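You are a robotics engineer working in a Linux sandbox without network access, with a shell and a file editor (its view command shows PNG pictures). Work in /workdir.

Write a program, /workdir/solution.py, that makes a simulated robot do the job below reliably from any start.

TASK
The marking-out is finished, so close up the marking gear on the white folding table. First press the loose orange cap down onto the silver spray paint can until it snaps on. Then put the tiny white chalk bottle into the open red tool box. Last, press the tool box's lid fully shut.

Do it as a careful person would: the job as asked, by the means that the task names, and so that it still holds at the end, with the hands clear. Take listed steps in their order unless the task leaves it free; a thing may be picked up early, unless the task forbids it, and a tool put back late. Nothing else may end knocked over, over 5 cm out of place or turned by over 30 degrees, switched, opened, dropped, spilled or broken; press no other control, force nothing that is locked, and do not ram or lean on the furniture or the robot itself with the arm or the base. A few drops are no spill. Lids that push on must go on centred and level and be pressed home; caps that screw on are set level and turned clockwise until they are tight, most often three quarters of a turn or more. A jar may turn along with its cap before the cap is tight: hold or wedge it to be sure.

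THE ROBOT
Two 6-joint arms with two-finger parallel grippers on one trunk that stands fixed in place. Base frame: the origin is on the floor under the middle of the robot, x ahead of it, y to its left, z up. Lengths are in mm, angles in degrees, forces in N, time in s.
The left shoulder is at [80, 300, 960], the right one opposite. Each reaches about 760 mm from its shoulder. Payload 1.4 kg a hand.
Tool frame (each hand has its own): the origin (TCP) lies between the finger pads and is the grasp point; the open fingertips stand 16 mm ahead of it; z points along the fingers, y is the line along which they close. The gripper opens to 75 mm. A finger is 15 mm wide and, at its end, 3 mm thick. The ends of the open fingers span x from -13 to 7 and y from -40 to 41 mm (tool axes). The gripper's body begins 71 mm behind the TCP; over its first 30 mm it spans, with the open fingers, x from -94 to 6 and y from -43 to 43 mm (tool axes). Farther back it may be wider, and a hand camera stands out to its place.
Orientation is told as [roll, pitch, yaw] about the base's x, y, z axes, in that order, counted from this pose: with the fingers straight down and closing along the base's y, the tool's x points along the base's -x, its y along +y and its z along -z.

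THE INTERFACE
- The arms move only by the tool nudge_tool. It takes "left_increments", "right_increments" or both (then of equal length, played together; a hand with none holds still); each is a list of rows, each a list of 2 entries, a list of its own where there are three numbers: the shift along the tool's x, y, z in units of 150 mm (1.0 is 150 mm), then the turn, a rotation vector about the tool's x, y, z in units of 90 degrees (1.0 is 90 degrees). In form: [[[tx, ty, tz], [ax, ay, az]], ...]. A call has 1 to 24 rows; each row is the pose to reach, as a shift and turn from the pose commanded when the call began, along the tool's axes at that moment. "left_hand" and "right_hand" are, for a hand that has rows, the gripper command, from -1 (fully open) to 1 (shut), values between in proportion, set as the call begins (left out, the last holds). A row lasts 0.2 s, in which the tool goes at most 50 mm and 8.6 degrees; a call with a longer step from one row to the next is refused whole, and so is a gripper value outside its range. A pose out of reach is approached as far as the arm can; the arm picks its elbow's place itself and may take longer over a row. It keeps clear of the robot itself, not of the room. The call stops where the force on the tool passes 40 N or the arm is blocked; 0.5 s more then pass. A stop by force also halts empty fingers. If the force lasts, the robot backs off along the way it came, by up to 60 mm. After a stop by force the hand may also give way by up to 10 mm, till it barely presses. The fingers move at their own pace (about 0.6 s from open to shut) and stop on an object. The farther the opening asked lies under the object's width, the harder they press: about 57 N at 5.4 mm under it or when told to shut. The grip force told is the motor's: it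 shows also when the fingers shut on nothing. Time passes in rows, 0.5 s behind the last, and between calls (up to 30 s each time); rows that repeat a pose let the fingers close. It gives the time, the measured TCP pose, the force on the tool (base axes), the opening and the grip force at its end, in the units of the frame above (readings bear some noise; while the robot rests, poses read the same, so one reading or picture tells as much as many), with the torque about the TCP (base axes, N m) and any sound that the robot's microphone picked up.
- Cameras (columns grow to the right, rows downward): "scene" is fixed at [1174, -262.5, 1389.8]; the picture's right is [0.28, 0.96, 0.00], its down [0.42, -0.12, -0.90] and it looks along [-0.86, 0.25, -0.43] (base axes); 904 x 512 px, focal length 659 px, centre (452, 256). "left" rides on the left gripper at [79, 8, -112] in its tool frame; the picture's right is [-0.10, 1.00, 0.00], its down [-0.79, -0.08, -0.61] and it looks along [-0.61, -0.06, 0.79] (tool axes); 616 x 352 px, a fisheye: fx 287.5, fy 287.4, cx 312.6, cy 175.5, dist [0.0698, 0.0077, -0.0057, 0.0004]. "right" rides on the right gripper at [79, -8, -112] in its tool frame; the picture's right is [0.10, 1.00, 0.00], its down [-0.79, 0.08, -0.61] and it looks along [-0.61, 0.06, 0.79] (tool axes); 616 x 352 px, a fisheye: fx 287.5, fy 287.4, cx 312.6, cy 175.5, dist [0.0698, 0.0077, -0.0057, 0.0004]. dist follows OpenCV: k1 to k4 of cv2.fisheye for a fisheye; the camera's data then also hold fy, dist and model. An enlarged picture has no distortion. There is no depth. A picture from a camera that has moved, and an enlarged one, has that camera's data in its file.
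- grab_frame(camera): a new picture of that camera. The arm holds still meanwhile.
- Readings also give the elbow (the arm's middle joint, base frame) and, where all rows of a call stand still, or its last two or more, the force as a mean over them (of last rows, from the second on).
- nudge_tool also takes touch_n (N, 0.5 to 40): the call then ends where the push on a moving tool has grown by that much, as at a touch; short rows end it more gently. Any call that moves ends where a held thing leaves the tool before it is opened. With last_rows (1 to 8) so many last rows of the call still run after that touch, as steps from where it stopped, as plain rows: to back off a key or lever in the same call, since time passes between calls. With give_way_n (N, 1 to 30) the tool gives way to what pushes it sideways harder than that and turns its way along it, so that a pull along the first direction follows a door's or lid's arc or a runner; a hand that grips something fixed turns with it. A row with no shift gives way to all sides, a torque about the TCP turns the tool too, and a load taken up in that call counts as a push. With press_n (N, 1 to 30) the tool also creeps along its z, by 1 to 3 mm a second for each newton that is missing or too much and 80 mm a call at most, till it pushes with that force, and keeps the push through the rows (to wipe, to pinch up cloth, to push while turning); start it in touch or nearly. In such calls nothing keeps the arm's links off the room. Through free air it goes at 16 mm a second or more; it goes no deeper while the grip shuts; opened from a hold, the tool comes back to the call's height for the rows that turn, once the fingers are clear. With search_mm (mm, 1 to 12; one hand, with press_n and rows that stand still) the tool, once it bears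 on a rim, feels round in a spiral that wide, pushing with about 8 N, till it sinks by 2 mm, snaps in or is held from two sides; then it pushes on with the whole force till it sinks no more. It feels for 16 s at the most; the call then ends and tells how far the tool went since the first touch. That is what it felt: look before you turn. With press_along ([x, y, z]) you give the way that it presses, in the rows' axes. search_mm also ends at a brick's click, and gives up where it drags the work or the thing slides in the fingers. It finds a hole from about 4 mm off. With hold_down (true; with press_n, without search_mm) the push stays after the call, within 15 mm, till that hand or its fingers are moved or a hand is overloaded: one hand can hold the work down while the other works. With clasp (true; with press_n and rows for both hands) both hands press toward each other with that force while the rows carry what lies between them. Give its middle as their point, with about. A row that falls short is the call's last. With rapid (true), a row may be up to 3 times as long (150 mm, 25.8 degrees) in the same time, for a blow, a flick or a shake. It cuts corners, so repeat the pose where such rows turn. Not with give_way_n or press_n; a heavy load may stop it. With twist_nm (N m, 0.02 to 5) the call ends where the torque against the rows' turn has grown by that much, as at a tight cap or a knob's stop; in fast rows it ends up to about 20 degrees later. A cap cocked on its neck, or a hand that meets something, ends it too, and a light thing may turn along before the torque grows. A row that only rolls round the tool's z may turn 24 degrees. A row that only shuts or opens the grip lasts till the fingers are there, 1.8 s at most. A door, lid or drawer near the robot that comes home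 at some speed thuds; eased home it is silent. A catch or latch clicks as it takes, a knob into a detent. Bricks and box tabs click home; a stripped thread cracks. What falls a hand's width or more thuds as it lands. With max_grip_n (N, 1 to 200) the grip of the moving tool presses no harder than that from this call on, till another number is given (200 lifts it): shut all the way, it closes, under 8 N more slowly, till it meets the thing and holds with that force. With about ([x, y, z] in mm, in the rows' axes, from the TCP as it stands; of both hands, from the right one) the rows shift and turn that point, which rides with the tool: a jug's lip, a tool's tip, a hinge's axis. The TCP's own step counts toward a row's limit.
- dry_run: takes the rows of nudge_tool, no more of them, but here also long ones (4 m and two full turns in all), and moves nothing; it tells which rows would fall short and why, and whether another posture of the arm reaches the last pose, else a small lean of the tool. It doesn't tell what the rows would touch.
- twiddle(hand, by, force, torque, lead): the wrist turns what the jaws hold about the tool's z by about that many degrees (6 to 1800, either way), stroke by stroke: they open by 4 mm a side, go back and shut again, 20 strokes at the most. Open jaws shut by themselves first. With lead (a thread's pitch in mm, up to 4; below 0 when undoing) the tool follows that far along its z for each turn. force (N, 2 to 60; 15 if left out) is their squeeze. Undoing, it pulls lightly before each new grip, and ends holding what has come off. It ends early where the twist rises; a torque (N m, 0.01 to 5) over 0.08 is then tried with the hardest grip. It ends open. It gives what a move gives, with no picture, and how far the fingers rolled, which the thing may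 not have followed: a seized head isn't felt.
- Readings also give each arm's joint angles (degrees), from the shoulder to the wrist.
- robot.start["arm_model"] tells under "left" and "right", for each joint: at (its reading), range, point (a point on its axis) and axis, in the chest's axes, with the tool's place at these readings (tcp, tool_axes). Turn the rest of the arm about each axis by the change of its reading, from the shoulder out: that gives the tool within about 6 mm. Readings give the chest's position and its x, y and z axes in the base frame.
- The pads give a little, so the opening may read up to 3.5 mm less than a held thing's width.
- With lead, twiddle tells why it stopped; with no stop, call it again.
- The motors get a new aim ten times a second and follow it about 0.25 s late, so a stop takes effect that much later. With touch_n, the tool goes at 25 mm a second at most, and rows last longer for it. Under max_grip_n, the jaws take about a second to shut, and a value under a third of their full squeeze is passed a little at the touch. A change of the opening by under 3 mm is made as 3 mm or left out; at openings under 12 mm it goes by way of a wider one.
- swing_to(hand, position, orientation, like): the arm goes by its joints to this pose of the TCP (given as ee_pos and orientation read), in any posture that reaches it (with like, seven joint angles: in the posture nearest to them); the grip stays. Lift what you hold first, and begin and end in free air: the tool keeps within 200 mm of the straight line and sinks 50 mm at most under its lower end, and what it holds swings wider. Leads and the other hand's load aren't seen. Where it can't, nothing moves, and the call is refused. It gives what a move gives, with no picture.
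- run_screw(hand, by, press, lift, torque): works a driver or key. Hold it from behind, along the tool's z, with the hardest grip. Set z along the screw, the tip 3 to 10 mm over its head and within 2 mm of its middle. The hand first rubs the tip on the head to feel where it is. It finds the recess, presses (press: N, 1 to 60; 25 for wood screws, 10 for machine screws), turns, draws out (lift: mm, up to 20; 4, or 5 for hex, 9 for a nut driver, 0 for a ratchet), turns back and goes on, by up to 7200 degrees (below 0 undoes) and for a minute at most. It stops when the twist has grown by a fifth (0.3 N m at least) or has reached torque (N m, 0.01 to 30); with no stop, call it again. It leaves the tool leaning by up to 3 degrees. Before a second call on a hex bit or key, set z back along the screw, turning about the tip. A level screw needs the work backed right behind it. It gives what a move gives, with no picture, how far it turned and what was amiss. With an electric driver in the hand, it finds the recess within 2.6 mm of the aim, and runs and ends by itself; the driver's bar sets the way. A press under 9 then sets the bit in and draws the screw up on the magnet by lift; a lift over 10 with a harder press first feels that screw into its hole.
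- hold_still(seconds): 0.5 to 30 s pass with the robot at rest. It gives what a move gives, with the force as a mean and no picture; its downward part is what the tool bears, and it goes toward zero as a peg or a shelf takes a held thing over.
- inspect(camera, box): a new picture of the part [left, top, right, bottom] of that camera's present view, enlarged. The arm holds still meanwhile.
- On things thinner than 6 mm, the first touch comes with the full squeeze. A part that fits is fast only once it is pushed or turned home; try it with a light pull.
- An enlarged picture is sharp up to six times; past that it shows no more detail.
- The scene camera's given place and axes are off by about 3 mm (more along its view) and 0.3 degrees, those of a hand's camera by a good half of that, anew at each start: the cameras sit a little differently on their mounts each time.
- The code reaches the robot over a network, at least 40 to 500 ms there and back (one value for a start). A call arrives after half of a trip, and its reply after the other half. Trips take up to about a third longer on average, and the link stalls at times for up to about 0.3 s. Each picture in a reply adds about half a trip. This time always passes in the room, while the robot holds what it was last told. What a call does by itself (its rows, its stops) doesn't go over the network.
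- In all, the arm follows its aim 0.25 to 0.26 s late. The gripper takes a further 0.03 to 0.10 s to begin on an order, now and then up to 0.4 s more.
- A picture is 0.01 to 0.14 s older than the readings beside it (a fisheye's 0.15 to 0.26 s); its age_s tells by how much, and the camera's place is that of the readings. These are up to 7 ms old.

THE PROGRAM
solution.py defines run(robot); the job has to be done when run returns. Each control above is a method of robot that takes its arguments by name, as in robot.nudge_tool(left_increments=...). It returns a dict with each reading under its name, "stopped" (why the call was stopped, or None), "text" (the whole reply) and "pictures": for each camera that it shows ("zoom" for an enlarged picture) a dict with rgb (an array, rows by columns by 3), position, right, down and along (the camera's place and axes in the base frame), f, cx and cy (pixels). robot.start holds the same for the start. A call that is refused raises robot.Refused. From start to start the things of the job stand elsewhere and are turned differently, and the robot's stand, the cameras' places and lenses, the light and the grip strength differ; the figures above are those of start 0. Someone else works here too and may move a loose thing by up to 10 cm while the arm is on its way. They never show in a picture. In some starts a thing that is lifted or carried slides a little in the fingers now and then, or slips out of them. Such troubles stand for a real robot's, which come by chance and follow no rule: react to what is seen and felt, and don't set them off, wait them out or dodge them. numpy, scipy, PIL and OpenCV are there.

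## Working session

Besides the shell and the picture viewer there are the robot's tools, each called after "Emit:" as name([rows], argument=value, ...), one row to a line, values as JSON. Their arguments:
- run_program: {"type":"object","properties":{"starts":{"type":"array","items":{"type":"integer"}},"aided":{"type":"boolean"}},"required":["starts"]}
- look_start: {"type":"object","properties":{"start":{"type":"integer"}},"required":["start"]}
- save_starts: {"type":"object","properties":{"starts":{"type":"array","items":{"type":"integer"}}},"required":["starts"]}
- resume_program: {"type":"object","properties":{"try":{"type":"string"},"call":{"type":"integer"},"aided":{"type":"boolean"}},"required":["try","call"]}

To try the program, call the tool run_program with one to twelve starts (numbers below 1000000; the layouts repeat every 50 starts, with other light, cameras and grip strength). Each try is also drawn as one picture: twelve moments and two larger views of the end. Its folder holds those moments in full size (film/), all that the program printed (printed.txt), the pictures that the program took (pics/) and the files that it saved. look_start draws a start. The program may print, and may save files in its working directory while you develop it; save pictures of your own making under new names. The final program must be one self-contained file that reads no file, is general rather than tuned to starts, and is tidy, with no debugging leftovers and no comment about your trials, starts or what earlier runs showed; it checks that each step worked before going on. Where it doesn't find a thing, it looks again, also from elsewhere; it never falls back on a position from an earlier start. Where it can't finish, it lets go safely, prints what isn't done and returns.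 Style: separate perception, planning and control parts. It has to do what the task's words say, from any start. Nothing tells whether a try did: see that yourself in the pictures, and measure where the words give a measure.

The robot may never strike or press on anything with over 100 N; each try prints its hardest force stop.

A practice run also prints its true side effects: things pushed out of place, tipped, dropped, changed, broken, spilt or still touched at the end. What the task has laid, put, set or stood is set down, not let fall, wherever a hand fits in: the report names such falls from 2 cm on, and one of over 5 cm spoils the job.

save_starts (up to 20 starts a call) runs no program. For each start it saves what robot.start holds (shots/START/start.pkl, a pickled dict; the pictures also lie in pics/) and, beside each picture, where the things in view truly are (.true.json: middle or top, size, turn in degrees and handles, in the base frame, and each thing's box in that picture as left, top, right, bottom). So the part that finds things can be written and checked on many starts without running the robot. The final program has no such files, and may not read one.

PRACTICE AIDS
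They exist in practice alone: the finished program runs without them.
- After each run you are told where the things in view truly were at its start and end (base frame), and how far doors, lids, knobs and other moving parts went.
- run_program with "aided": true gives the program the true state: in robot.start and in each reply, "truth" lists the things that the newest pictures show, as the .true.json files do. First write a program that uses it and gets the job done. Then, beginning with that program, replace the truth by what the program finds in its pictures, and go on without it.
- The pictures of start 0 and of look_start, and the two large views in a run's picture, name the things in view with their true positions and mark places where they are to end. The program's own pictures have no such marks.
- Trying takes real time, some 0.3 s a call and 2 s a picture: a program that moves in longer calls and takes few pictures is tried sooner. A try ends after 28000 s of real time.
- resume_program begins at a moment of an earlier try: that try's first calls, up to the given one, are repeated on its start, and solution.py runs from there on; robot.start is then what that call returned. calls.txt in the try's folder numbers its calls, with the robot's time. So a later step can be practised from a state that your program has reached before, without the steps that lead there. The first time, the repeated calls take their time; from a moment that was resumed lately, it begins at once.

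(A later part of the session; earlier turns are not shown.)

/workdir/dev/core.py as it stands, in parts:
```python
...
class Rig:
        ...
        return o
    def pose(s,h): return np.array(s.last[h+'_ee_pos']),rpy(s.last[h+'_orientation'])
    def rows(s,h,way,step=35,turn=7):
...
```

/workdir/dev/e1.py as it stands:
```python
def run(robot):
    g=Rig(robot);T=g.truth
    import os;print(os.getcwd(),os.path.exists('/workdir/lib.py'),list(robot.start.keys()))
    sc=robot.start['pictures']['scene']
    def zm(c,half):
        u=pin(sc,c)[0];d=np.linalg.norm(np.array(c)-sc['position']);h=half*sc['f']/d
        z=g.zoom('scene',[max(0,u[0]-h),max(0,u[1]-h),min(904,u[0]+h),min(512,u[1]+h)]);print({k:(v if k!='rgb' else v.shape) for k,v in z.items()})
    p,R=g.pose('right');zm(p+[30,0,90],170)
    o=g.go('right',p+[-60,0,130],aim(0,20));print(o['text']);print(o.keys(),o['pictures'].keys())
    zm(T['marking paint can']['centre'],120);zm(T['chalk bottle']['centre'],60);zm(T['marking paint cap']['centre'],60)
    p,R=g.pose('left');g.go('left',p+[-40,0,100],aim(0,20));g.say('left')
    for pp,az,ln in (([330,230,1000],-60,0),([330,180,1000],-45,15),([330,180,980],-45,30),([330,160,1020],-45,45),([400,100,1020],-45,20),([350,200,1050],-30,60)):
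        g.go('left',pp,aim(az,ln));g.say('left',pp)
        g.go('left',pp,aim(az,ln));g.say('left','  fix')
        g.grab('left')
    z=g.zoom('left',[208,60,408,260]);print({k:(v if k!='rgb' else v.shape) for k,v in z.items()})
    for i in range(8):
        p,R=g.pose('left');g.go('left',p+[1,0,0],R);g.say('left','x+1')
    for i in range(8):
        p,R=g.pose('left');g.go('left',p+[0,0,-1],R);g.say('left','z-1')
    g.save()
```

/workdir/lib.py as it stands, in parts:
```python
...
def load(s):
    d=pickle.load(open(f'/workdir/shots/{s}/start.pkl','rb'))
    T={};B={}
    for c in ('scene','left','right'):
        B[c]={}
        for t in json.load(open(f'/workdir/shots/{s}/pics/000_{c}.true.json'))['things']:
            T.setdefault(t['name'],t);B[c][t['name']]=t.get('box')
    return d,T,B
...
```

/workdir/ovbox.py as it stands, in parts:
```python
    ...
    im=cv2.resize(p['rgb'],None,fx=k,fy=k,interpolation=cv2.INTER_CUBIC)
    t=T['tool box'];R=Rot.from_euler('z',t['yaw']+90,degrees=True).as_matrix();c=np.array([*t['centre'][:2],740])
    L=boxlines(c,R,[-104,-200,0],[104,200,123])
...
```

View /workdir/view/a.png

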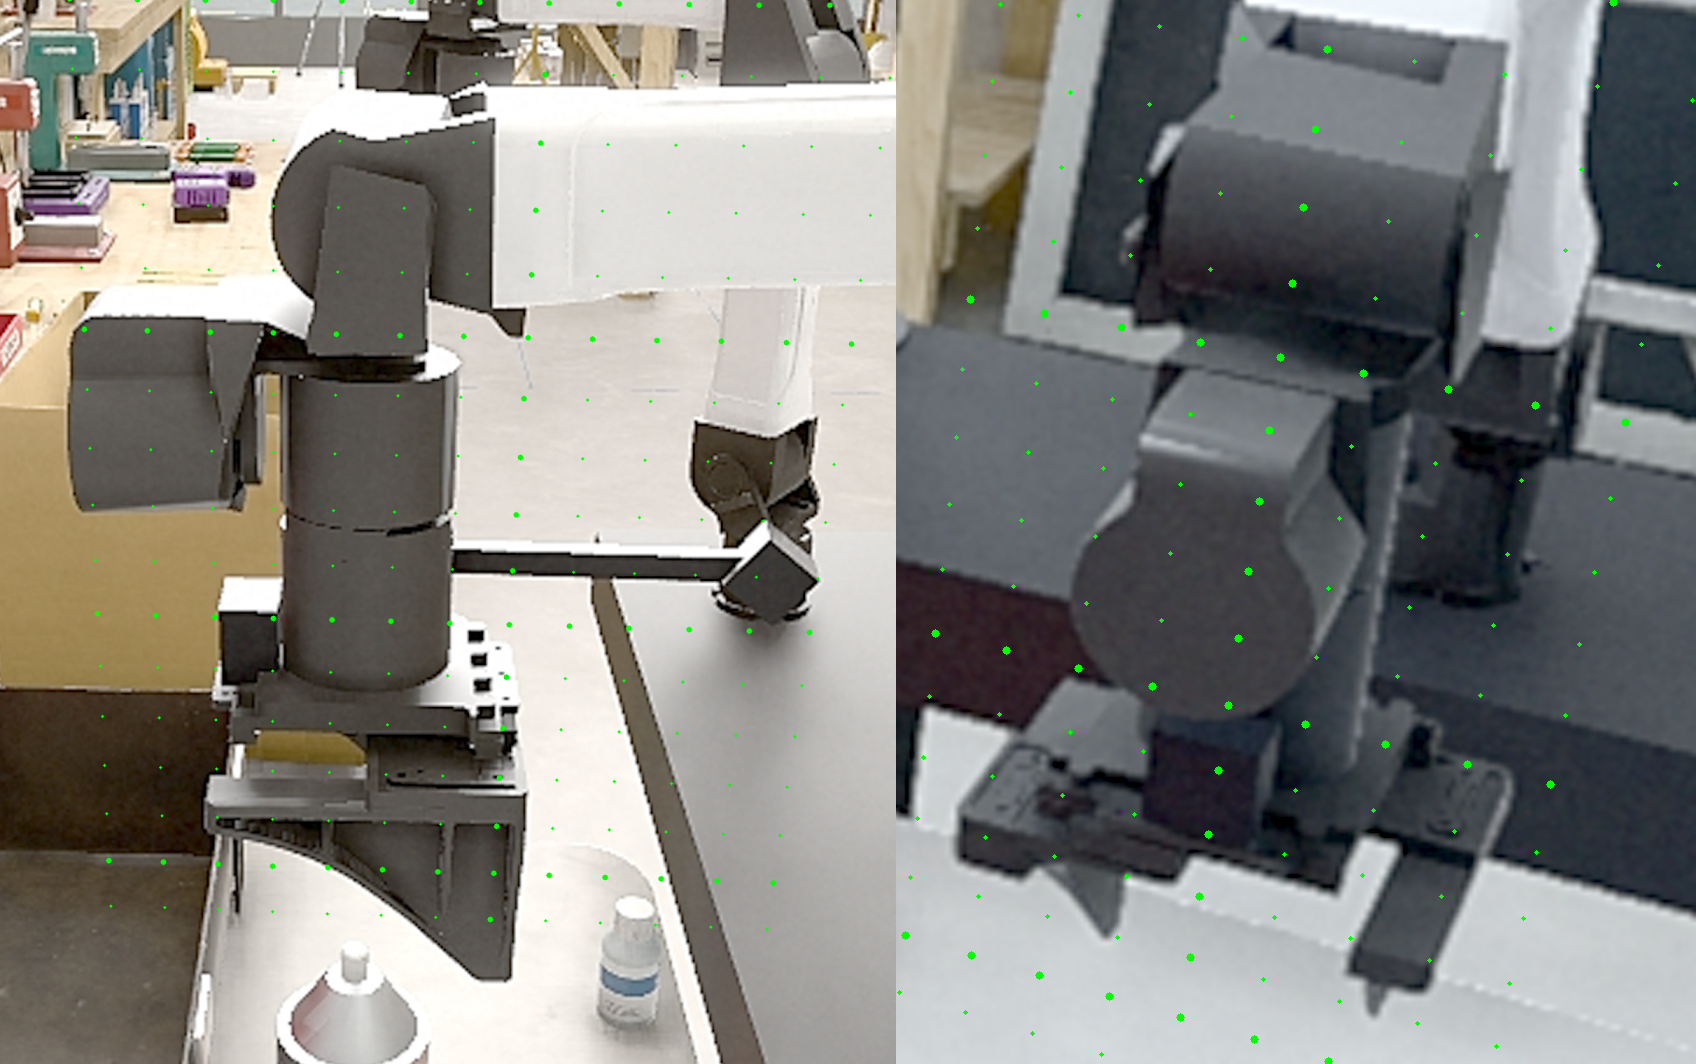

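```bash
cd /workdir && mkdir -p src && cat > src/10_geometry.py <<'E'
"""Cap the spray can, put the chalk bottle into the tool box and press its lid shut.

Parts: geometry, shapes, perception, planning, control, and the job that ties them together.
Lengths are in mm; poses are 4 x 4 matrices in the base frame unless a name says otherwise.
"""
import itertools

import cv2
import numpy as np
from scipy import ndimage
from scipy.spatial import ConvexHull
from scipy.spatial.transform import Rotation

# =============================================================================================
# Geometry
# =============================================================================================

UP = np.array([0.0, 0.0, 1.0])
FINGERS_DOWN = np.diag([-1.0, 1.0, -1.0])


def unit(vectors):
    return vectors / (np.linalg.norm(vectors, axis=-1, keepdims=True) + 1e-12)


def rotation(degrees):
    """The matrix of a rotation vector given in degrees."""
    return Rotation.from_rotvec(np.radians(degrees)).as_matrix()


def rotation_vector(matrix):
    return np.degrees(Rotation.from_matrix(matrix).as_rotvec())


def frame(position=(0, 0, 0), axes=None):
    pose = np.eye(4)
    pose[:3, 3] = position
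    if axes is not None:
        pose[:3, :3] = axes
    return pose


def inverse(pose):
    return np.linalg.inv(pose)


def carry(pose, points):
    return np.asarray(points, float) @ pose[:3, :3].T + pose[:3, 3]


def shifted(pose, shift):
    return frame(shift) @ pose


def turned_about(point, degrees):
    """The motion that turns about a point by a rotation vector."""
    return frame(point, rotation(degrees)) @ frame(-np.asarray(point, float))


def apart(one, other):
    """Distance and angle between two poses."""
    return (np.linalg.norm(one[:3, 3] - other[:3, 3]),
            np.linalg.norm(rotation_vector(one[:3, :3].T @ other[:3, :3])))


def between(one, other, share):
    turn = rotation_vector(one[:3, :3].T @ other[:3, :3])
    return frame(one[:3, 3] + share * (other[:3, 3] - one[:3, 3]), one[:3, :3] @ rotation(share * turn))


def aimed(position, heading, lean, roll=0.0):
    """A tool pose whose fingers lean from straight down toward a heading."""
    axes = rotation([0, 0, heading]) @ rotation([0, -lean, 0]) @ FINGERS_DOWN @ rotation([0, 0, roll])
    return frame(position, axes)


def bearing(vector):
    return np.degrees(np.arctan2(vector[1], vector[0]))


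def circle(radius, height, count=40):
    angles = np.arange(count) * 2 * np.pi / count
    return np.c_[radius * np.cos(angles), radius * np.sin(angles), np.full(count, float(height))]


class Solid:
    """A convex body, given by points whose hull it is."""

    def __init__(self, points):
        points = np.asarray(points, float)
        hull = ConvexHull(points)
        self.corners = points[hull.vertices]
        self.planes = np.unique(hull.equations.round(4), axis=0)
        ends, faces = [], []
        for face, (corners, neighbours) in enumerate(zip(hull.simplices, hull.neighbors)):
            for k, other in enumerate(neighbours):
                if other > face and hull.equations[face, :3] @ hull.equations[other, :3] < 1 - 1e-7:
                    ends.append(points[np.delete(corners, k)])
                    faces.append(hull.equations[[face, other]])
        self.ends, self.faces = np.array(ends), np.array(faces)

    @classmethod
    def block(cls, *spans):
        return cls(list(itertools.product(*spans)))

    @classmethod
    def lathed(cls, *rings, count=40):
        return cls(np.vstack([circle(radius, height, count) for radius, height in rings]))

    def hides(self, eye, points, slack=0.0):
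        """Which points lie behind the body, grown by slack, as seen from the eye."""
        height = self.planes[:, :3] @ eye + self.planes[:, 3] - slack
        slope = (points - eye) @ self.planes[:, :3].T
        share = -height / np.where(np.abs(slope) < 1e-9, 1e-9, slope)
        enters = np.where(slope < 0, share, 0.0).max(axis=1)
        leaves = np.where(slope >= 0, share, 1.0).min(axis=1)
        return enters < np.minimum(leaves, 1.0)

    def outline(self, eye, spacing):
        """Points of the silhouette, each with the outward normal that is square to the line of sight."""
        facing = self.faces[..., :3] @ eye + self.faces[..., 3] > 0
        rim = facing[:, 0] != facing[:, 1]
        ends, outward = self.ends[rim], self.faces[rim, :, :3].sum(axis=1)
        lengths = np.linalg.norm(ends[:, 1] - ends[:, 0], axis=1)
        counts = np.diff(np.round(np.r_[0, np.cumsum(lengths)] / spacing)).astype(int)
        edge = np.repeat(np.arange(len(ends)), counts)
        share = (np.arange(len(edge)) - np.repeat(np.cumsum(counts) - counts, counts) + 0.5) / counts[edge]
        along = ends[edge, 1] - ends[edge, 0]
        points = ends[edge, 0] + share[:, None] * along
        normals = unit(np.cross(along, points - eye))
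        return points, normals * np.sign((normals * outward[edge]).sum(axis=1, keepdims=True))


class Hoop:
    """A circle drawn on a lathed body: a rim or the border of a band, seen where its surface faces the eye."""

    def __init__(self, radius, height, facing=(1.0, 0.0), across=(0.0, 1.0)):
        self.radius, self.height, self.facing, self.across = radius, height, facing, across

    def outline(self, eye, spacing):
        points = circle(self.radius, self.height, max(12, int(2 * np.pi * self.radius / spacing)))
        radial = unit(points * [1, 1, 0])
        normals = unit(np.cross(np.cross(UP, radial), points - eye))
        normals *= np.sign((normals * (self.across[0] * radial + self.across[1] * UP)).sum(axis=1, keepdims=True))
        seen = (unit(self.facing[0] * radial + self.facing[1] * UP) * unit(eye - points)).sum(axis=1) > 0.15
        return points[seen], normals[seen]


E
cat > src/20_shapes.py <<'E'
# =============================================================================================
# Shapes of the things and of the robot
# =============================================================================================

TABLE_Z = 740.0
CAP_RADIUS, CAP_HEIGHT = 33.0, 56.0
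CAN_RADIUS, CAN_SHOULDER, CAN_HEIGHT = 33.0, 166.5, 205.0
BOTTLE_RADIUS, BOTTLE_HEIGHT = 17.0, 75.0
BOX_HALF_DEPTH, BOX_HALF_WIDTH, BOX_HEIGHT, BOX_FLOOR = 104.0, 200.0, 123.0, 5.0
HINGE = np.array([106.0, 0.0, 124.0])
LID_LENGTH, LID_DEPTH, LID_OPEN = 210.0, 57.0, 105.0
FULL_OPENING = 75.0

# A tint weighs red, green and blue so that the sum falls outward across an edge; ANY takes every edge.
ANY = np.zeros(3)
ORANGE = np.array([0.75, -0.15, -0.6])
RED = np.array([0.8, -0.5, -0.3])
BLUE = np.array([-0.9, -0.1, 0.5])
DARK = np.array([-0.33, -0.34, -0.33])


def rounded_plate(low, high, half_width, radius, height):
    """Points round a rectangle with rounded corners."""
    return np.vstack([circle(radius, height, 16) + [x, y, 0] for x in (low + radius, high - radius)
                      for y in (radius - half_width, half_width - radius)])


def tray(low, high, half_width, base, rim, wall=5.0):
    """The bottom and four walls of an open box."""
    along, across, upward = (low, high), (-half_width, half_width), (base, rim)
    return [Solid.block(along, across, (base, base + wall * np.sign(rim - base))),
            Solid.block((low, low + wall), across, upward), Solid.block((high - wall, high), across, upward),
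            Solid.block(along, (-half_width, wall - half_width), upward),
            Solid.block(along, (half_width - wall, half_width), upward)]


class Thing:
    """A lathed thing. Its state is its foot's place and its tilt (a rotation vector about x and y).

    Marks are what a camera sees of it, as (link, Solid or Hoop, tint); hulls are what the arm must avoid.
    """

    name, marks, hulls = "", [], []
    radius = height = 0.0

    def __init__(self, x, y):
        self.state = np.array([x, y, TABLE_Z, 0.0, 0.0])

    def links(self, state=None):
        state = self.state if state is None else state
        return [frame(state[:3], rotation([state[3], state[4], 0]))]

    @property
    def pose(self):
        return self.links()[0]

    @property
    def foot(self):
        return self.pose[:3, 3]

    @property
    def axis(self):
        return self.pose[:3, 2]

    def put(self, pose):
        swing = np.cross(UP, pose[:3, 2])
        tilt = unit(swing + [1e-9, 0, 0]) * np.degrees(np.arctan2(np.linalg.norm(swing), pose[2, 2]))
        self.state = np.r_[pose[:3, 3], tilt[:2]]
        return self

    def screens(self):
        links = self.links()
        return [(links[link], shape) for link, shape, _ in self.marks if isinstance(shape, Solid)]

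    def obstacles(self):
        links = self.links()
        return [(links[link], solid) for link, solid in self.hulls]


class Cap(Thing):
    name, radius, height = "cap", CAP_RADIUS, CAP_HEIGHT
    marks = [(0, Solid.lathed((radius, 0), (radius, height - 1), (radius - 1, height), count=60), ORANGE)]
    hulls = [(0, Solid.lathed((radius + 0.5, 0), (radius + 0.5, height), count=16))]


class Can(Thing):
    name, radius, height = "can", CAN_RADIUS, CAN_HEIGHT
    marks = [(0, Solid.lathed((radius, 0), (radius, CAN_SHOULDER), count=60), ANY),
             (0, Solid.lathed((27.5, CAN_SHOULDER), (11.5, 190.5)), ANY),
             (0, Solid.lathed((6, 190.5), (6, height), count=20), ANY),
             (0, Hoop(radius, CAN_SHOULDER), ANY),
             (0, Hoop(27.5, CAN_SHOULDER, facing=(0.8, 0.6), across=(1, 0)), ANY),
             (0, Hoop(11.5, 190.5, facing=(0.8, 0.6), across=(1, 0)), ANY),
             (0, Hoop(radius, 53.0), ORANGE),
             (0, Hoop(radius, 50.0, across=(0, -1)), ORANGE)]
    hulls = [(0, Solid.lathed((radius + 0.5, 0), (radius + 0.5, CAN_SHOULDER), (7, height), count=16))]


class Bottle(Thing):
    name, radius, height = "bottle", BOTTLE_RADIUS, BOTTLE_HEIGHT
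    marks = [(0, Solid.lathed((15, 0), (radius, 2.5), (radius, 49), (15.5, 54), (11, 58.5), count=30), ANY),
             (0, Solid.lathed((11, 59), (11, 74), (10, height), count=24), ANY),
             (0, Hoop(radius, 39.5), BLUE),
             (0, Hoop(radius, 27.0, across=(0, -1)), BLUE)]
    hulls = [(0, Solid.lathed((radius, 0), (radius, 52), (11, height), count=12))]


class ToolBox(Thing):
    """Its state is x, y, the heading from its front toward its hinge, and the lid's angle."""

    name = "tool box"
    marks = [(0, Solid(np.vstack([rounded_plate(inset - BOX_HALF_DEPTH, BOX_HALF_DEPTH - inset,
                                                BOX_HALF_WIDTH - inset, 12, z)
                                  for inset, z in ((4, 0), (1, 5), (1, BOX_HEIGHT))])), DARK),
             (1, Solid(np.vstack([rounded_plate(inset - LID_LENGTH, -2 - inset, BOX_HALF_WIDTH - inset, 12, z)
                                  for inset, z in ((0, 0), (1, LID_DEPTH - 10), (4, LID_DEPTH - 3),
                                                   (11, LID_DEPTH))])), RED)]
    hulls = ([(0, solid) for solid in tray(-BOX_HALF_DEPTH, BOX_HALF_DEPTH, BOX_HALF_WIDTH, 0, BOX_HEIGHT)]
             + [(0, Solid.block((-BOX_HALF_DEPTH - 7, -BOX_HALF_DEPTH), (-160, 160), (0, BOX_HEIGHT)))]
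             + [(1, solid) for solid in tray(-LID_LENGTH, -2, BOX_HALF_WIDTH, LID_DEPTH, 0)]
             + [(1, Solid.block((-LID_LENGTH - 10, -LID_LENGTH), (-135, 135), (-8, 35))),
                (1, Solid([(x, side * y, z) for x in (-120, -92) for side in (-1, 1)
                           for y, z in ((92, LID_DEPTH), (65, LID_DEPTH + 35))]))])

    def __init__(self, x, y, heading):
        self.state = np.array([x, y, heading, LID_OPEN], float)

    def links(self, state=None):
        x, y, heading, angle = self.state if state is None else state
        body = frame([x, y, TABLE_Z], rotation([0, 0, heading]))
        return [body, body @ frame(HINGE, rotation([0, angle, 0]))]


def finger_corners(opening):
    """Both fingers as convex pieces in the tool frame: the blade and the shelf that carries it."""
    blade = np.array([(6, 0, 16), (-8, 0, 16), (6, 3, 16), (-8, 3, 16),
                      (7, 0, -55), (7, 24, -55), (-62, 0, -48), (-62, 22, -55)], float)
    shelf = np.array([(x, y, z) for x, z in ((7, -55), (7, -72), (-94, -57), (-94, -72), (-55, -45))
                      for y in (0, 24)], float)
    return [(piece + [0, opening / 2, 0]) * [1, side, 1] for side in (-1, 1) for piece in (blade, shelf)]


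def gripper_solids(opening):
    return [Solid(piece) for piece in finger_corners(opening)] + [
        Solid.block((-94, 7), (-43, 43), (-100, -60)), Solid.block((-75, -13), (-31, 31), (-275, -100)),
        Solid.block((-143, -75), (-32, 32), (-203, -134))]


E
cat > src/30_perception.py <<'E'
# =============================================================================================
# Perception
# =============================================================================================

class View:
    """A picture with its camera. The state corrects the camera's stated pose: a shift, then a turn."""

    def __init__(self, picture, screens=(), pivot=None):
        self.image = cv2.GaussianBlur(picture["rgb"].astype(np.float32), (0, 0), 0.7)
        self.size = np.array(self.image.shape[1::-1])
        self.focal = np.array([picture["f"], picture.get("fy", picture["f"])])
        self.centre = np.array([picture["cx"], picture["cy"]]) - 0.5
        self.fisheye = picture["dist"] if picture.get("model") == "fisheye" else None
        axes = Rotation.from_matrix(np.array([picture[k] for k in ("right", "down", "along")]).T).as_matrix()
        self.stated = frame(picture["position"], axes)
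        self.pivot = self.stated[:3, 3] if pivot is None else pivot
        self.own_screens = list(screens)
        self.state = np.zeros(6)

    def correction(self, state=None):
        state = self.state if state is None else state
        return frame(state[:3]) @ turned_about(self.pivot, state[3:])

    def correct(self, motion):
        self.state = np.r_[carry(motion, self.pivot) - self.pivot, rotation_vector(motion[:3, :3])]

    @property
    def pose(self):
        return self.correction() @ self.stated

    @property
    def eye(self):
        return self.pose[:3, 3]

    def pixels(self, points):
        local = carry(inverse(self.pose), points)
        if self.fisheye is None:
            return local[..., :2] / np.maximum(local[..., 2:], 1e-3) * self.focal + self.centre
        angle = np.minimum(np.arctan2(np.linalg.norm(local[..., :2], axis=-1), local[..., 2]), 1.5)
        bent = angle * np.polyval([*self.fisheye[::-1], 1], angle ** 2)
        return unit(local[..., :2]) * bent[..., None] * self.focal + self.centre

    def rays(self, pixels):
        flat = (np.asarray(pixels, float) - self.centre) / self.focal
        if self.fisheye is None:
            return unit(np.c_[flat, np.ones(len(flat))]) @ self.pose[:3, :3].T
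        angle = bent = np.linalg.norm(flat, axis=1)
        for _ in range(8):
            angle = bent / np.polyval([*self.fisheye[::-1], 1], angle ** 2)
        return np.c_[unit(flat) * np.sin(angle)[:, None], np.cos(angle)] @ self.pose[:3, :3].T

    def holds(self, pixels, border=3):
        inside = ((pixels >= border) & (pixels < self.size - 1 - border)).all(axis=-1)
        if self.fisheye is not None:
            inside &= np.linalg.norm((pixels - self.centre) / self.focal, axis=-1) < 1.1
        return inside

    def hidden(self, points, screens=(), slack=3.0):
        """Which points are behind the robot's own parts or behind the given placed solids."""
        own = [(self.correction() @ pose, solid) for pose, solid in self.own_screens]
        return behind(self.eye, points, own + list(screens), slack)


def behind(eye, points, screens, slack):
    hidden = np.zeros(len(points), bool)
    for pose, solid in screens:
        back = inverse(pose)
        hidden |= solid.hides(carry(back, eye), carry(back, points), slack)
    return hidden


def sample(image, pixels):
    pixels = pixels.astype(np.float32)
    return cv2.remap(image, pixels[..., 0], pixels[..., 1], cv2.INTER_LINEAR, borderMode=cv2.BORDER_REPLICATE)


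class Contour:
    """The edges of a thing that a view should show: points, outward normals and tints."""

    def __init__(self, view, thing, others=(), spacing=3.0, clip=True):
        links, eye = thing.links(), view.eye
        step = max(spacing * np.linalg.norm(thing.foot + 60 * UP - eye) / view.focal[0], 0.8)
        pieces = []
        for link, shape, tint in thing.marks:
            points, normals = shape.outline(carry(inverse(links[link]), eye), step)
            pieces.append(np.c_[carry(links[link], points), normals @ links[link][:3, :3].T,
                                np.tile(np.r_[tint, link], (len(points), 1))])
        rows = np.vstack(pieces)
        rows = rows[~behind(eye, rows[:, :3], thing.screens(), -0.4)]
        self.whole = len(rows)
        if clip:
            rows = rows[view.holds(view.pixels(rows[:, :3]))]
            screens = [screen for other in others if other is not thing for screen in other.screens()]
            rows = rows[~view.hidden(rows[:, :3], screens)]
        self.points, self.normals, self.tints, self.link = rows[:, :3], rows[:, 3:6], rows[:, 6:9], rows[:, 9]
        self.pixels = view.pixels(self.points)
        sight = unit(self.points - eye)
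        along = unit(view.pixels(self.points + 0.1 * np.cross(self.normals, sight)) - self.pixels)
        outward = view.pixels(self.points + 0.1 * self.normals) - self.pixels
        across = along[:, ::-1] * [1, -1]
        gain = (across * outward).sum(axis=1) / 0.1
        self.across, self.gain = across * np.sign(gain)[:, None], np.abs(gain)

    def __len__(self):
        return len(self.points)

    def match(self, view, reach):
        """For each point the offset in pixels to the likeliest edge within reach, and that edge's strength."""
        steps = np.arange(-np.ceil(reach) - 2, np.ceil(reach) + 2.1, 0.5)
        line = self.pixels[:, None] + steps[:, None] * self.across[:, None]
        side = (self.across[:, ::-1] * [1.2, -1.2])[:, None]
        colours = sum(sample(view.image, line + k * side) for k in (-1, 0, 1)) / 3
        fall = colours[:, :-2] - colours[:, 2:]
        tinted = self.tints.any(axis=1)[:, None]
        strength = np.where(tinted, np.einsum("nsc,nc->ns", fall, self.tints), np.sqrt((fall ** 2).mean(axis=2)))
        before, here, after = strength[:, :-2], strength[:, 1:-1], strength[:, 2:]
        peak = (here >= before) & (here > after) & (here > 1.5)
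        offsets = steps[2:-2] + 0.25 * (after - before) / np.maximum(2 * here - before - after, 1e-6) * peak
        merit = peak * here / (np.abs(here) + 12) * np.exp(-0.5 * (offsets / (0.7 * reach)) ** 2)
        best = np.arange(len(self)), merit.argmax(axis=1)
        return offsets[best], np.where(peak[best], here[best], 0.0)


def point_rates(body, links_of, contour, free):
    """How fast each contour point moves across its edge, in pixels per unit of each free part of the state."""
    rates = np.zeros((len(contour), len(free)))
    backs = [inverse(link) for link in links_of(body.state)]
    for column, index in enumerate(free):
        for number, link in enumerate(links_of(body.state + 0.01 * (np.arange(len(body.state)) == index))):
            mine = (contour.link == number) | (len(backs) == 1)
            moved = carry(link @ backs[number], contour.points[mine]) - contour.points[mine]
            rates[mine, column] = (moved * contour.normals[mine]).sum(axis=1) * contour.gain[mine] / 0.01
    return rates


def adjust(views, things, doubts, others=(), reaches=(8, 6, 4, 3, 2, 2, 1.5, 1.5)):
    """Move views and things until the things' contours lie on the pictures' edges.

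    doubts maps each view or thing that may move to the standard deviations of its present state.
    """
    free = {body: np.flatnonzero(doubt) for body, doubt in doubts.items()}
    ends = np.cumsum([len(indices) for indices in free.values()])
    columns = {body: slice(end - len(free[body]), end) for body, end in zip(free, ends)}
    prior = np.concatenate([np.asarray(doubts[body], float)[free[body]] for body in free]) ** -2
    first = np.concatenate([body.state[free[body]] for body in free])
    normal = np.diag(prior)
    for reach in reaches:
        rates, offsets, trust = [], [], []
        for view, thing in itertools.product(views, things):
            contour = Contour(view, thing, [*things, *others])
            if len(contour) < 6:
                continue
            offset, strength = contour.match(view, reach)
            rate = np.zeros((len(contour), ends[-1]))
            if thing in free:
                rate[:, columns[thing]] = point_rates(thing, thing.links, contour, free[thing])
            if view in free:
                rate[:, columns[view]] = -point_rates(view, lambda s: [view.correction(s)], contour, free[view])
            rates.append(rate)
            offsets.append(offset)
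            trust.append(strength / (strength + 6) / max(1.0, len(contour) / 150))
        if not rates:
            break
        rates, offsets, trust = np.vstack(rates), np.concatenate(offsets), np.concatenate(trust)
        drift = np.concatenate([body.state[free[body]] for body in free]) - first
        step, scale = np.zeros(ends[-1]), reach
        for _ in range(4):
            weight = trust / (1 + ((offsets - rates @ step) / scale) ** 2) ** 2 / (0.7 + 0.3 * reach) ** 2
            normal = rates.T @ (weight[:, None] * rates) + np.diag(prior)
            step = np.linalg.solve(normal, rates.T @ (weight * offsets) - prior * drift)
            scale = max(0.7 * scale, 0.8)
        for body in free:
            body.state[free[body]] += step[columns[body]]
    return np.sqrt(np.diag(np.linalg.inv(normal)))


def support(view, thing, others=()):
    """The share of a thing's visible contour that lies on edges, and the share of the contour in sight."""
    contour = Contour(view, thing, others)
    if len(contour) < 6:
        return 0.0, 0.0
    offset, strength = contour.match(view, 2.0)
    return float(np.mean(np.exp(-0.5 * offset ** 2) * np.minimum(strength / 5, 1))), len(contour) / contour.whole


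E
cat > devlib.py <<'E'
import glob,pickle,json,os,sys
_src=''.join(open(f).read() for f in sorted(glob.glob('/workdir/src/[1-5]*.py')))
exec(compile(_src,'src','exec'),globals())
np.set_printoptions(precision=1,suppress=True,linewidth=170)
def tool_of(o,h): return frame(o[h+'_ee_pos'],Rotation.from_euler('xyz',o[h+'_orientation'],degrees=True).as_matrix()@FINGERS_DOWN)
def true_things(T):
    out={}
    for n,C in (('marking paint cap',Cap),('marking paint can',Can),('chalk bottle',Bottle)):
        if n in T: out[C.name]=C(*T[n]['centre'][:2])
    if 'tool box' in T:
        t=T['tool box'];out['tool box']=ToolBox(*t['centre'][:2],t['yaw']+90)
    return out
def load_start(s):
    d=pickle.load(open(f'/workdir/shots/{s}/start.pkl','rb'));T={}
    for c in ('scene','left','right'):
        for t in json.load(open(f'/workdir/shots/{s}/pics/000_{c}.true.json'))['things']: T.setdefault(t['name'],t)
    return d,true_things(T)
def draw(view,things,k=1.5,others=(),gamma=.8,text=''):
    im=cv2.resize(np.clip(255*(view.image/255)**gamma,0,255).astype(np.uint8),None,fx=k,fy=k,interpolation=cv2.INTER_CUBIC)
    for t in things:
        c=Contour(view,t,[*things,*others])
        if len(c)<1: continue
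        o,s=c.match(view,2)
        for u,oo,ss in zip(c.pixels,o,s):
            cv2.circle(im,tuple(np.round(((u+.5)*k-.5)*8).astype(int).tolist()),7,(0,255,0) if ss>3 and abs(oo)<1.2 else (255,0,255),-1,cv2.LINE_AA,3)
    cv2.putText(im,text,(4,16),0,.5,(255,255,0),1)
    return im
def sheet(ims,cols,path='/workdir/view/a.png'):
    h=max(i.shape[0] for i in ims);w=max(i.shape[1] for i in ims)
    ims=[np.pad(i,((0,h-i.shape[0]),(0,w-i.shape[1]),(0,0))) for i in ims];ims+=[ims[0]*0]*(-len(ims)%cols)
    cv2.imwrite(path,np.vstack([np.hstack(ims[i:i+cols]) for i in range(0,len(ims),cols)])[...,::-1])
E
python3 - <<'E'
from devlib import *
import time
log=pickle.load(open('runs/005_start3/log.pkl','rb'))
d,T=load_start(3);ims=[];th=list(T.values())
for tag,o in log:
    if 'left_ee_pos' in o:last=o
    if tag in('grab','start'):
        tool=tool_of(last,'left')
        v=View(o['pictures']['left'],[(tool,s) for s in gripper_solids(75)],tool[:3,3]-100*tool[:3,2])
        t0=time.time()
        sd=adjust([v],th,{v:[8,8,8,3,3,3]},reaches=(20,15,12,8,6,4,3,2,2,1.5,1.5))
        D=inverse(tool)@v.correction()@tool
        print(np.array(last['left_joint angles']),'tool-frame shift',D[:3,3],'rot',rotation_vector(D[:3,:3]),'sd',sd,[round(support(v,t,th)[0],2) for t in th],round(time.time()-t0,2))
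        ims.append(draw(v,th))
sheet(ims[1:],2)
E
```

```text
[-0.3 26.6  0.  93.2 60.  90.3 -0.3] tool-frame shift [ 7.7  2.3 -7.3] rot [-0.4  0.2 -4.5] sd [1.3 0.7 0.7 0.1 0.1 0.4] [0.0, 0.82, 0.0, 0.6] 0.25
[ 20.4   8.8   0.   90.8  80.5  90.  -39.7] tool-frame shift [ 5.  -1.3 -4.8] rot [-0.3 -0.4 -3.2] sd [1.  2.1 0.8 0.4 0.2 0.2] [0.92, 0.73, 0.0, 0.68] 0.17
[ 23.9   1.3   0.   97.9  66.7  84.7 -20.5] tool-frame shift [ 2.3  2.4 -3.1] rot [-0.1  0.2 -1.8] sd [0.6 0.7 0.6 0.1 0.1 0.1] [0.88, 0.69, 0.76, 0.44] 0.2
[ 20.4 -11.9   0.  117.4  46.6  77.8 -21.5] tool-frame shift [ 1.8  0.9 -4.6] rot [ 0.2  0.5 -2.2] sd [0.6 0.6 0.5 0.1 0.1 0.1] [0.76, 0.72, 0.83, 0.54] 0.32
[ 20.8 -21.9   0.  121.6  37.9  72.9 -17.7] tool-frame shift [ 2.2  0.9 -5.1] rot [-0.2  0.4 -2.8] sd [0.5 0.7 0.6 0.1 0.1 0.1] [0.0, 0.78, 0.62, 0.62] 0.28
[ 29.8  19.6   0.   72.3  68.5  84.8 -14.3] tool-frame shift [ 2.6  1.2 -3. ] rot [-0.2  0.5 -2.8] sd [0.4 0.5 0.5 0.1 0.1 0.1] [0.0, 0.74, 0.68, 0.6] 0.3
[ 12.  -33.4   0.  130.2  24.5  74.5  -9.3] tool-frame shift [ 1.5  3.7 -7.9] rot [ 0.3  0.5 -2.3] sd [0.7 1.1 0.8 0.1 0.1 0.1] [0.0, 0.84, 0.0, 0.73] 0.24
```

View /workdir/view/a.png

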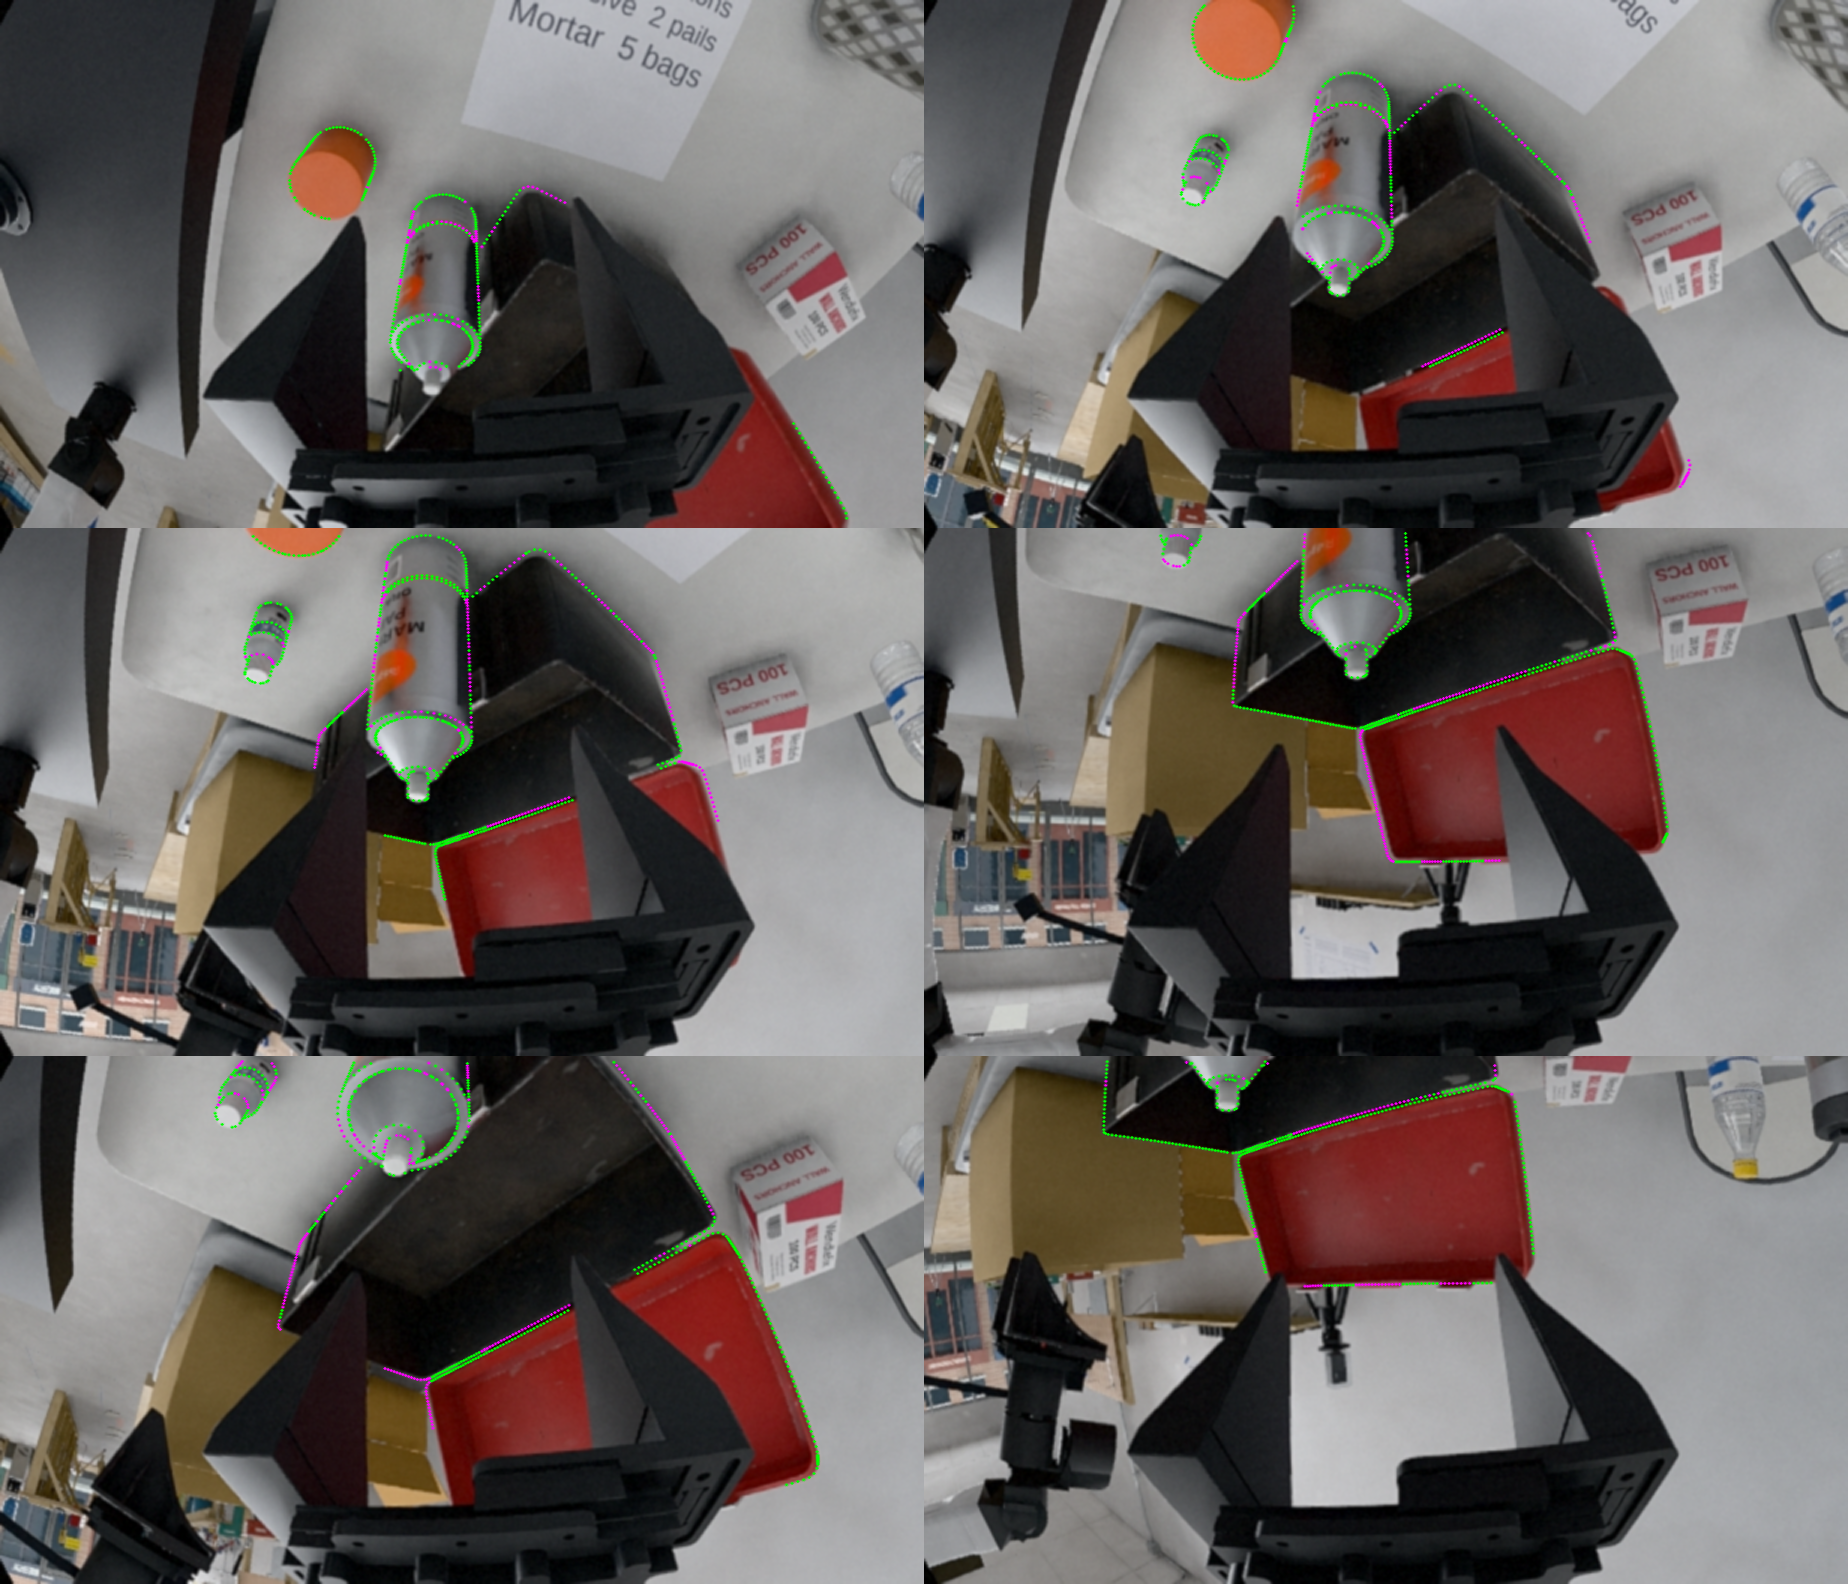

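```bash
cd /workdir && python3 - <<'E'
from devlib import *
A=[]
for s in range(30):
    d,T=load_start(s);th=list(T.values());line=f'{s:2d} '
    for h in('left','right'):
        tool=tool_of(d,h)
        v=View(d['pictures'][h],[(tool,x) for x in gripper_solids(75)],tool[:3,3]-100*tool[:3,2])
        sd=adjust([v],th,{v:[5,5,5,3,3,3]},reaches=(25,20,15,12,8,6,4,3,2,2,1.5,1.5))
        D=inverse(tool)@v.correction()@tool
        line+=f" {h[0]} {D[:3,3]} {rotation_vector(D[:3,:3])} {np.array([10*support(v,t,th)[0] for t in th]).round().astype(int)}".ljust(62)
    print(line)
E
```

```text
 0  l [-4.4 -1.5 -3.2] [-2.7 -0.3  4.8] [9 7 0 6]                 r [-0.2 -1.6  7.8] [-0.9  0.5  1.2] [9 7 6 5]                
 1  l [ 1.2  2.2 -2.8] [-2.3  0.7  0.3] [9 7 7 5]                 r [-1.1 -3.4  3.4] [-0.5 -2.2  0.5] [0 6 6 6]                
 2  l [ 4.8 -0.5 -2.9] [-1.6  0.7  0.4] [6 6 0 6]                 r [-0.  0.  0.] [ 0. -0.  0.] [0 0 0 0]                      
 3  l [ 7.2  2.3 -7.1] [-0.4  0.2 -4.4] [0 8 0 6]                 r [-0.8  1.2 -0.9] [-0.6 -1.6 -0.3] [0 8 7 6]                
 4  l [-2.7 -2.8 -3.4] [ 0.3 -1.1 -0.3] [9 8 7 6]                 r [ 0.5 -0.5  0.6] [-0.   1.4 -0.7] [9 8 8 5]                
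 5  l [-1.6  1.2 -4.3] [-0.5  1.   8.4] [9 8 0 6]                 r [2.6 0.7 2.7] [ 1.   3.2 -0.9] [0 8 7 5]                   
 6  l [-0.1 -2.5 -3.3] [-0.2 -1.9  1.5] [8 8 0 6]                 r [-0.6 -0.2 -1.9] [-1.2 -2.  -4.3] [9 7 7 6]                
 7  l [-5.1 -0.8 -1.6] [-0.3  0.2  2. ] [8 7 0 6]                 r [-4.   3.4  5.5] [-2.7 -1.1  0.1] [0 6 7 6]                
 8  l [-4.6  3.   0.9] [ 0.1  0.6 -2.4] [10  8  0  5]             r [-1.4  0.3 -0.8] [-2.1 -1.  -0.4] [8 7 9 5]                
 9  l [ 4.8  2.3 -2.9] [-0.9 -1.8  1.2] [9 7 8 2]                 r [-3.  -0.9 -1.9] [ 0.3 -3.2  0.9] [8 7 8 4]                
10  l [ 3.4  0.5 -3. ] [-1.8  3.2 -1. ] [7 7 0 6]                 r [ 0.5  0.4 -1.8] [-0.7  1.4  3.3] [0 8 7 5]                
11  l [-1.6  1.7 -1.4] [0.4 4.8 0.6] [9 7 8 6]                    r [-0.9  3.3  1.8] [-1.2 -2.5  0.5] [6 8 8 6]                
12  l [-0.6 -1.3 -1.7] [ 0.8  5.6 -1.4] [8 8 7 6]                 r [-2.6  0.7  7.8] [-0.9 -2.3  3.2] [0 7 7 5]                
13  l [-3.5 -0.  -0.5] [0.1 2.6 3.1] [9 8 0 6]                    r [  7.1 -10.2  -2.5] [-0.5  1.3  1.7] [0 8 3 6]             
14  l [-3.9  2.  -2.5] [-0.1  0.4  3.1] [8 7 0 6]                 r [10.2 -5.4 -5.2] [ 2.2  3.6 -3.1] [9 7 6 6]                
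15  l [ 4.5 -0.2  1. ] [-1.3  0.1  0.7] [7 7 0 6]                 r [ 0.4 -6.2  1.3] [0.9 0.5 2.4] [0 0 7 5]                   
16  l [-6.3  3.1 -2.1] [ 1.3 -2.9  1.4] [9 7 0 6]                 r [ 5.5 -2.4 -0.1] [-1.5  1.2  1.9] [1 8 0 6]                
17  l [ 1.9  4.2 -3.5] [ 1.1  1.4 -3.2] [9 8 0 7]                 r [-3.4 -0.5 -1.5] [ 2.  -2.3 -2.3] [4 0 8 6]                
18  l [-2.4 -0.2 -2.3] [-2.3  1.5  1. ] [9 8 0 6]                 r [-3.6 -1.4  0.4] [ 0.9  0.2 -1.6] [6 7 7 5]                
19  l [-1.2 -0.2 -2.3] [ 2.   2.8 -1.5] [9 7 0 6]                 r [ 1.1 -5.9 -1.6] [-1.8 -2.9  1.3] [4 5 0 8]                
20  l [ 4.5  0.7 -5.1] [ 3.2 -0.9 -0.8] [0 3 0 5]                 r [ 0.3 -6.7  0.9] [1.  1.7 0.7] [0 7 6 5]                   
21  l [1.1 4.2 1. ] [-0.   0.3  3.4] [9 7 0 5]                    r [1.5 1.8 3.8] [0.2 0.1 3.8] [0 8 0 6]                      
22  l [-1.   5.8 -8.8] [-0.6  1.9 -3.9] [0 5 0 7]                 r [-1.1 -3.8 -3.2] [0.6 3.5 5.2] [0 8 7 6]                   
23  l [ 6.3  2.1 -6.6] [-0.4  2.7 -3.7] [7 7 0 6]                 r [ 0.5 -5.8  0.4] [1.9 4.6 2.7] [0 8 8 5]                   
24  l [-3.4  1.7  0.3] [1.6 0.7 3.8] [10  7  0  6]                r [ 2.9  0.  -1.5] [-1.1 -2.7  0.4] [0 8 8 6]                
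25  l [-2.8  0.9  0.1] [0.4 3.7 0.5] [9 7 7 6]                    r [-4.  -0.1  0.3] [ 1.7  1.4 -4.1] [10  7  7  5]            
26  l [-3.6  1.5 -0.1] [-0.1  0.9 -0.8] [10  8  0  5]             r [ 5.  -5.  -1.7] [-0.9  2.4  2.5] [0 6 0 6]                
27  l [ 4.2  0.5 -3.8] [-2.8  0.3 -0.9] [0 7 0 6]                 r [-0.2  7.4 11.7] [-2.5 -2.6 -1. ] [0 5 7 6]                
28  l [-0.1  1.2 -2.9] [-1.4 -1.1  3.5] [9 7 4 6]                 r [ 1.6 -3.7 -1.2] [1.9 4.1 5.4] [10  7  8  4]               
29  l [-3.9 -0.2 -4.3] [-2.3  0.5  0.6] [9 8 7 6]                 r [3.9 2.1 7.5] [-0.2  2.1  2.3] [7 8 8 6]                   
```

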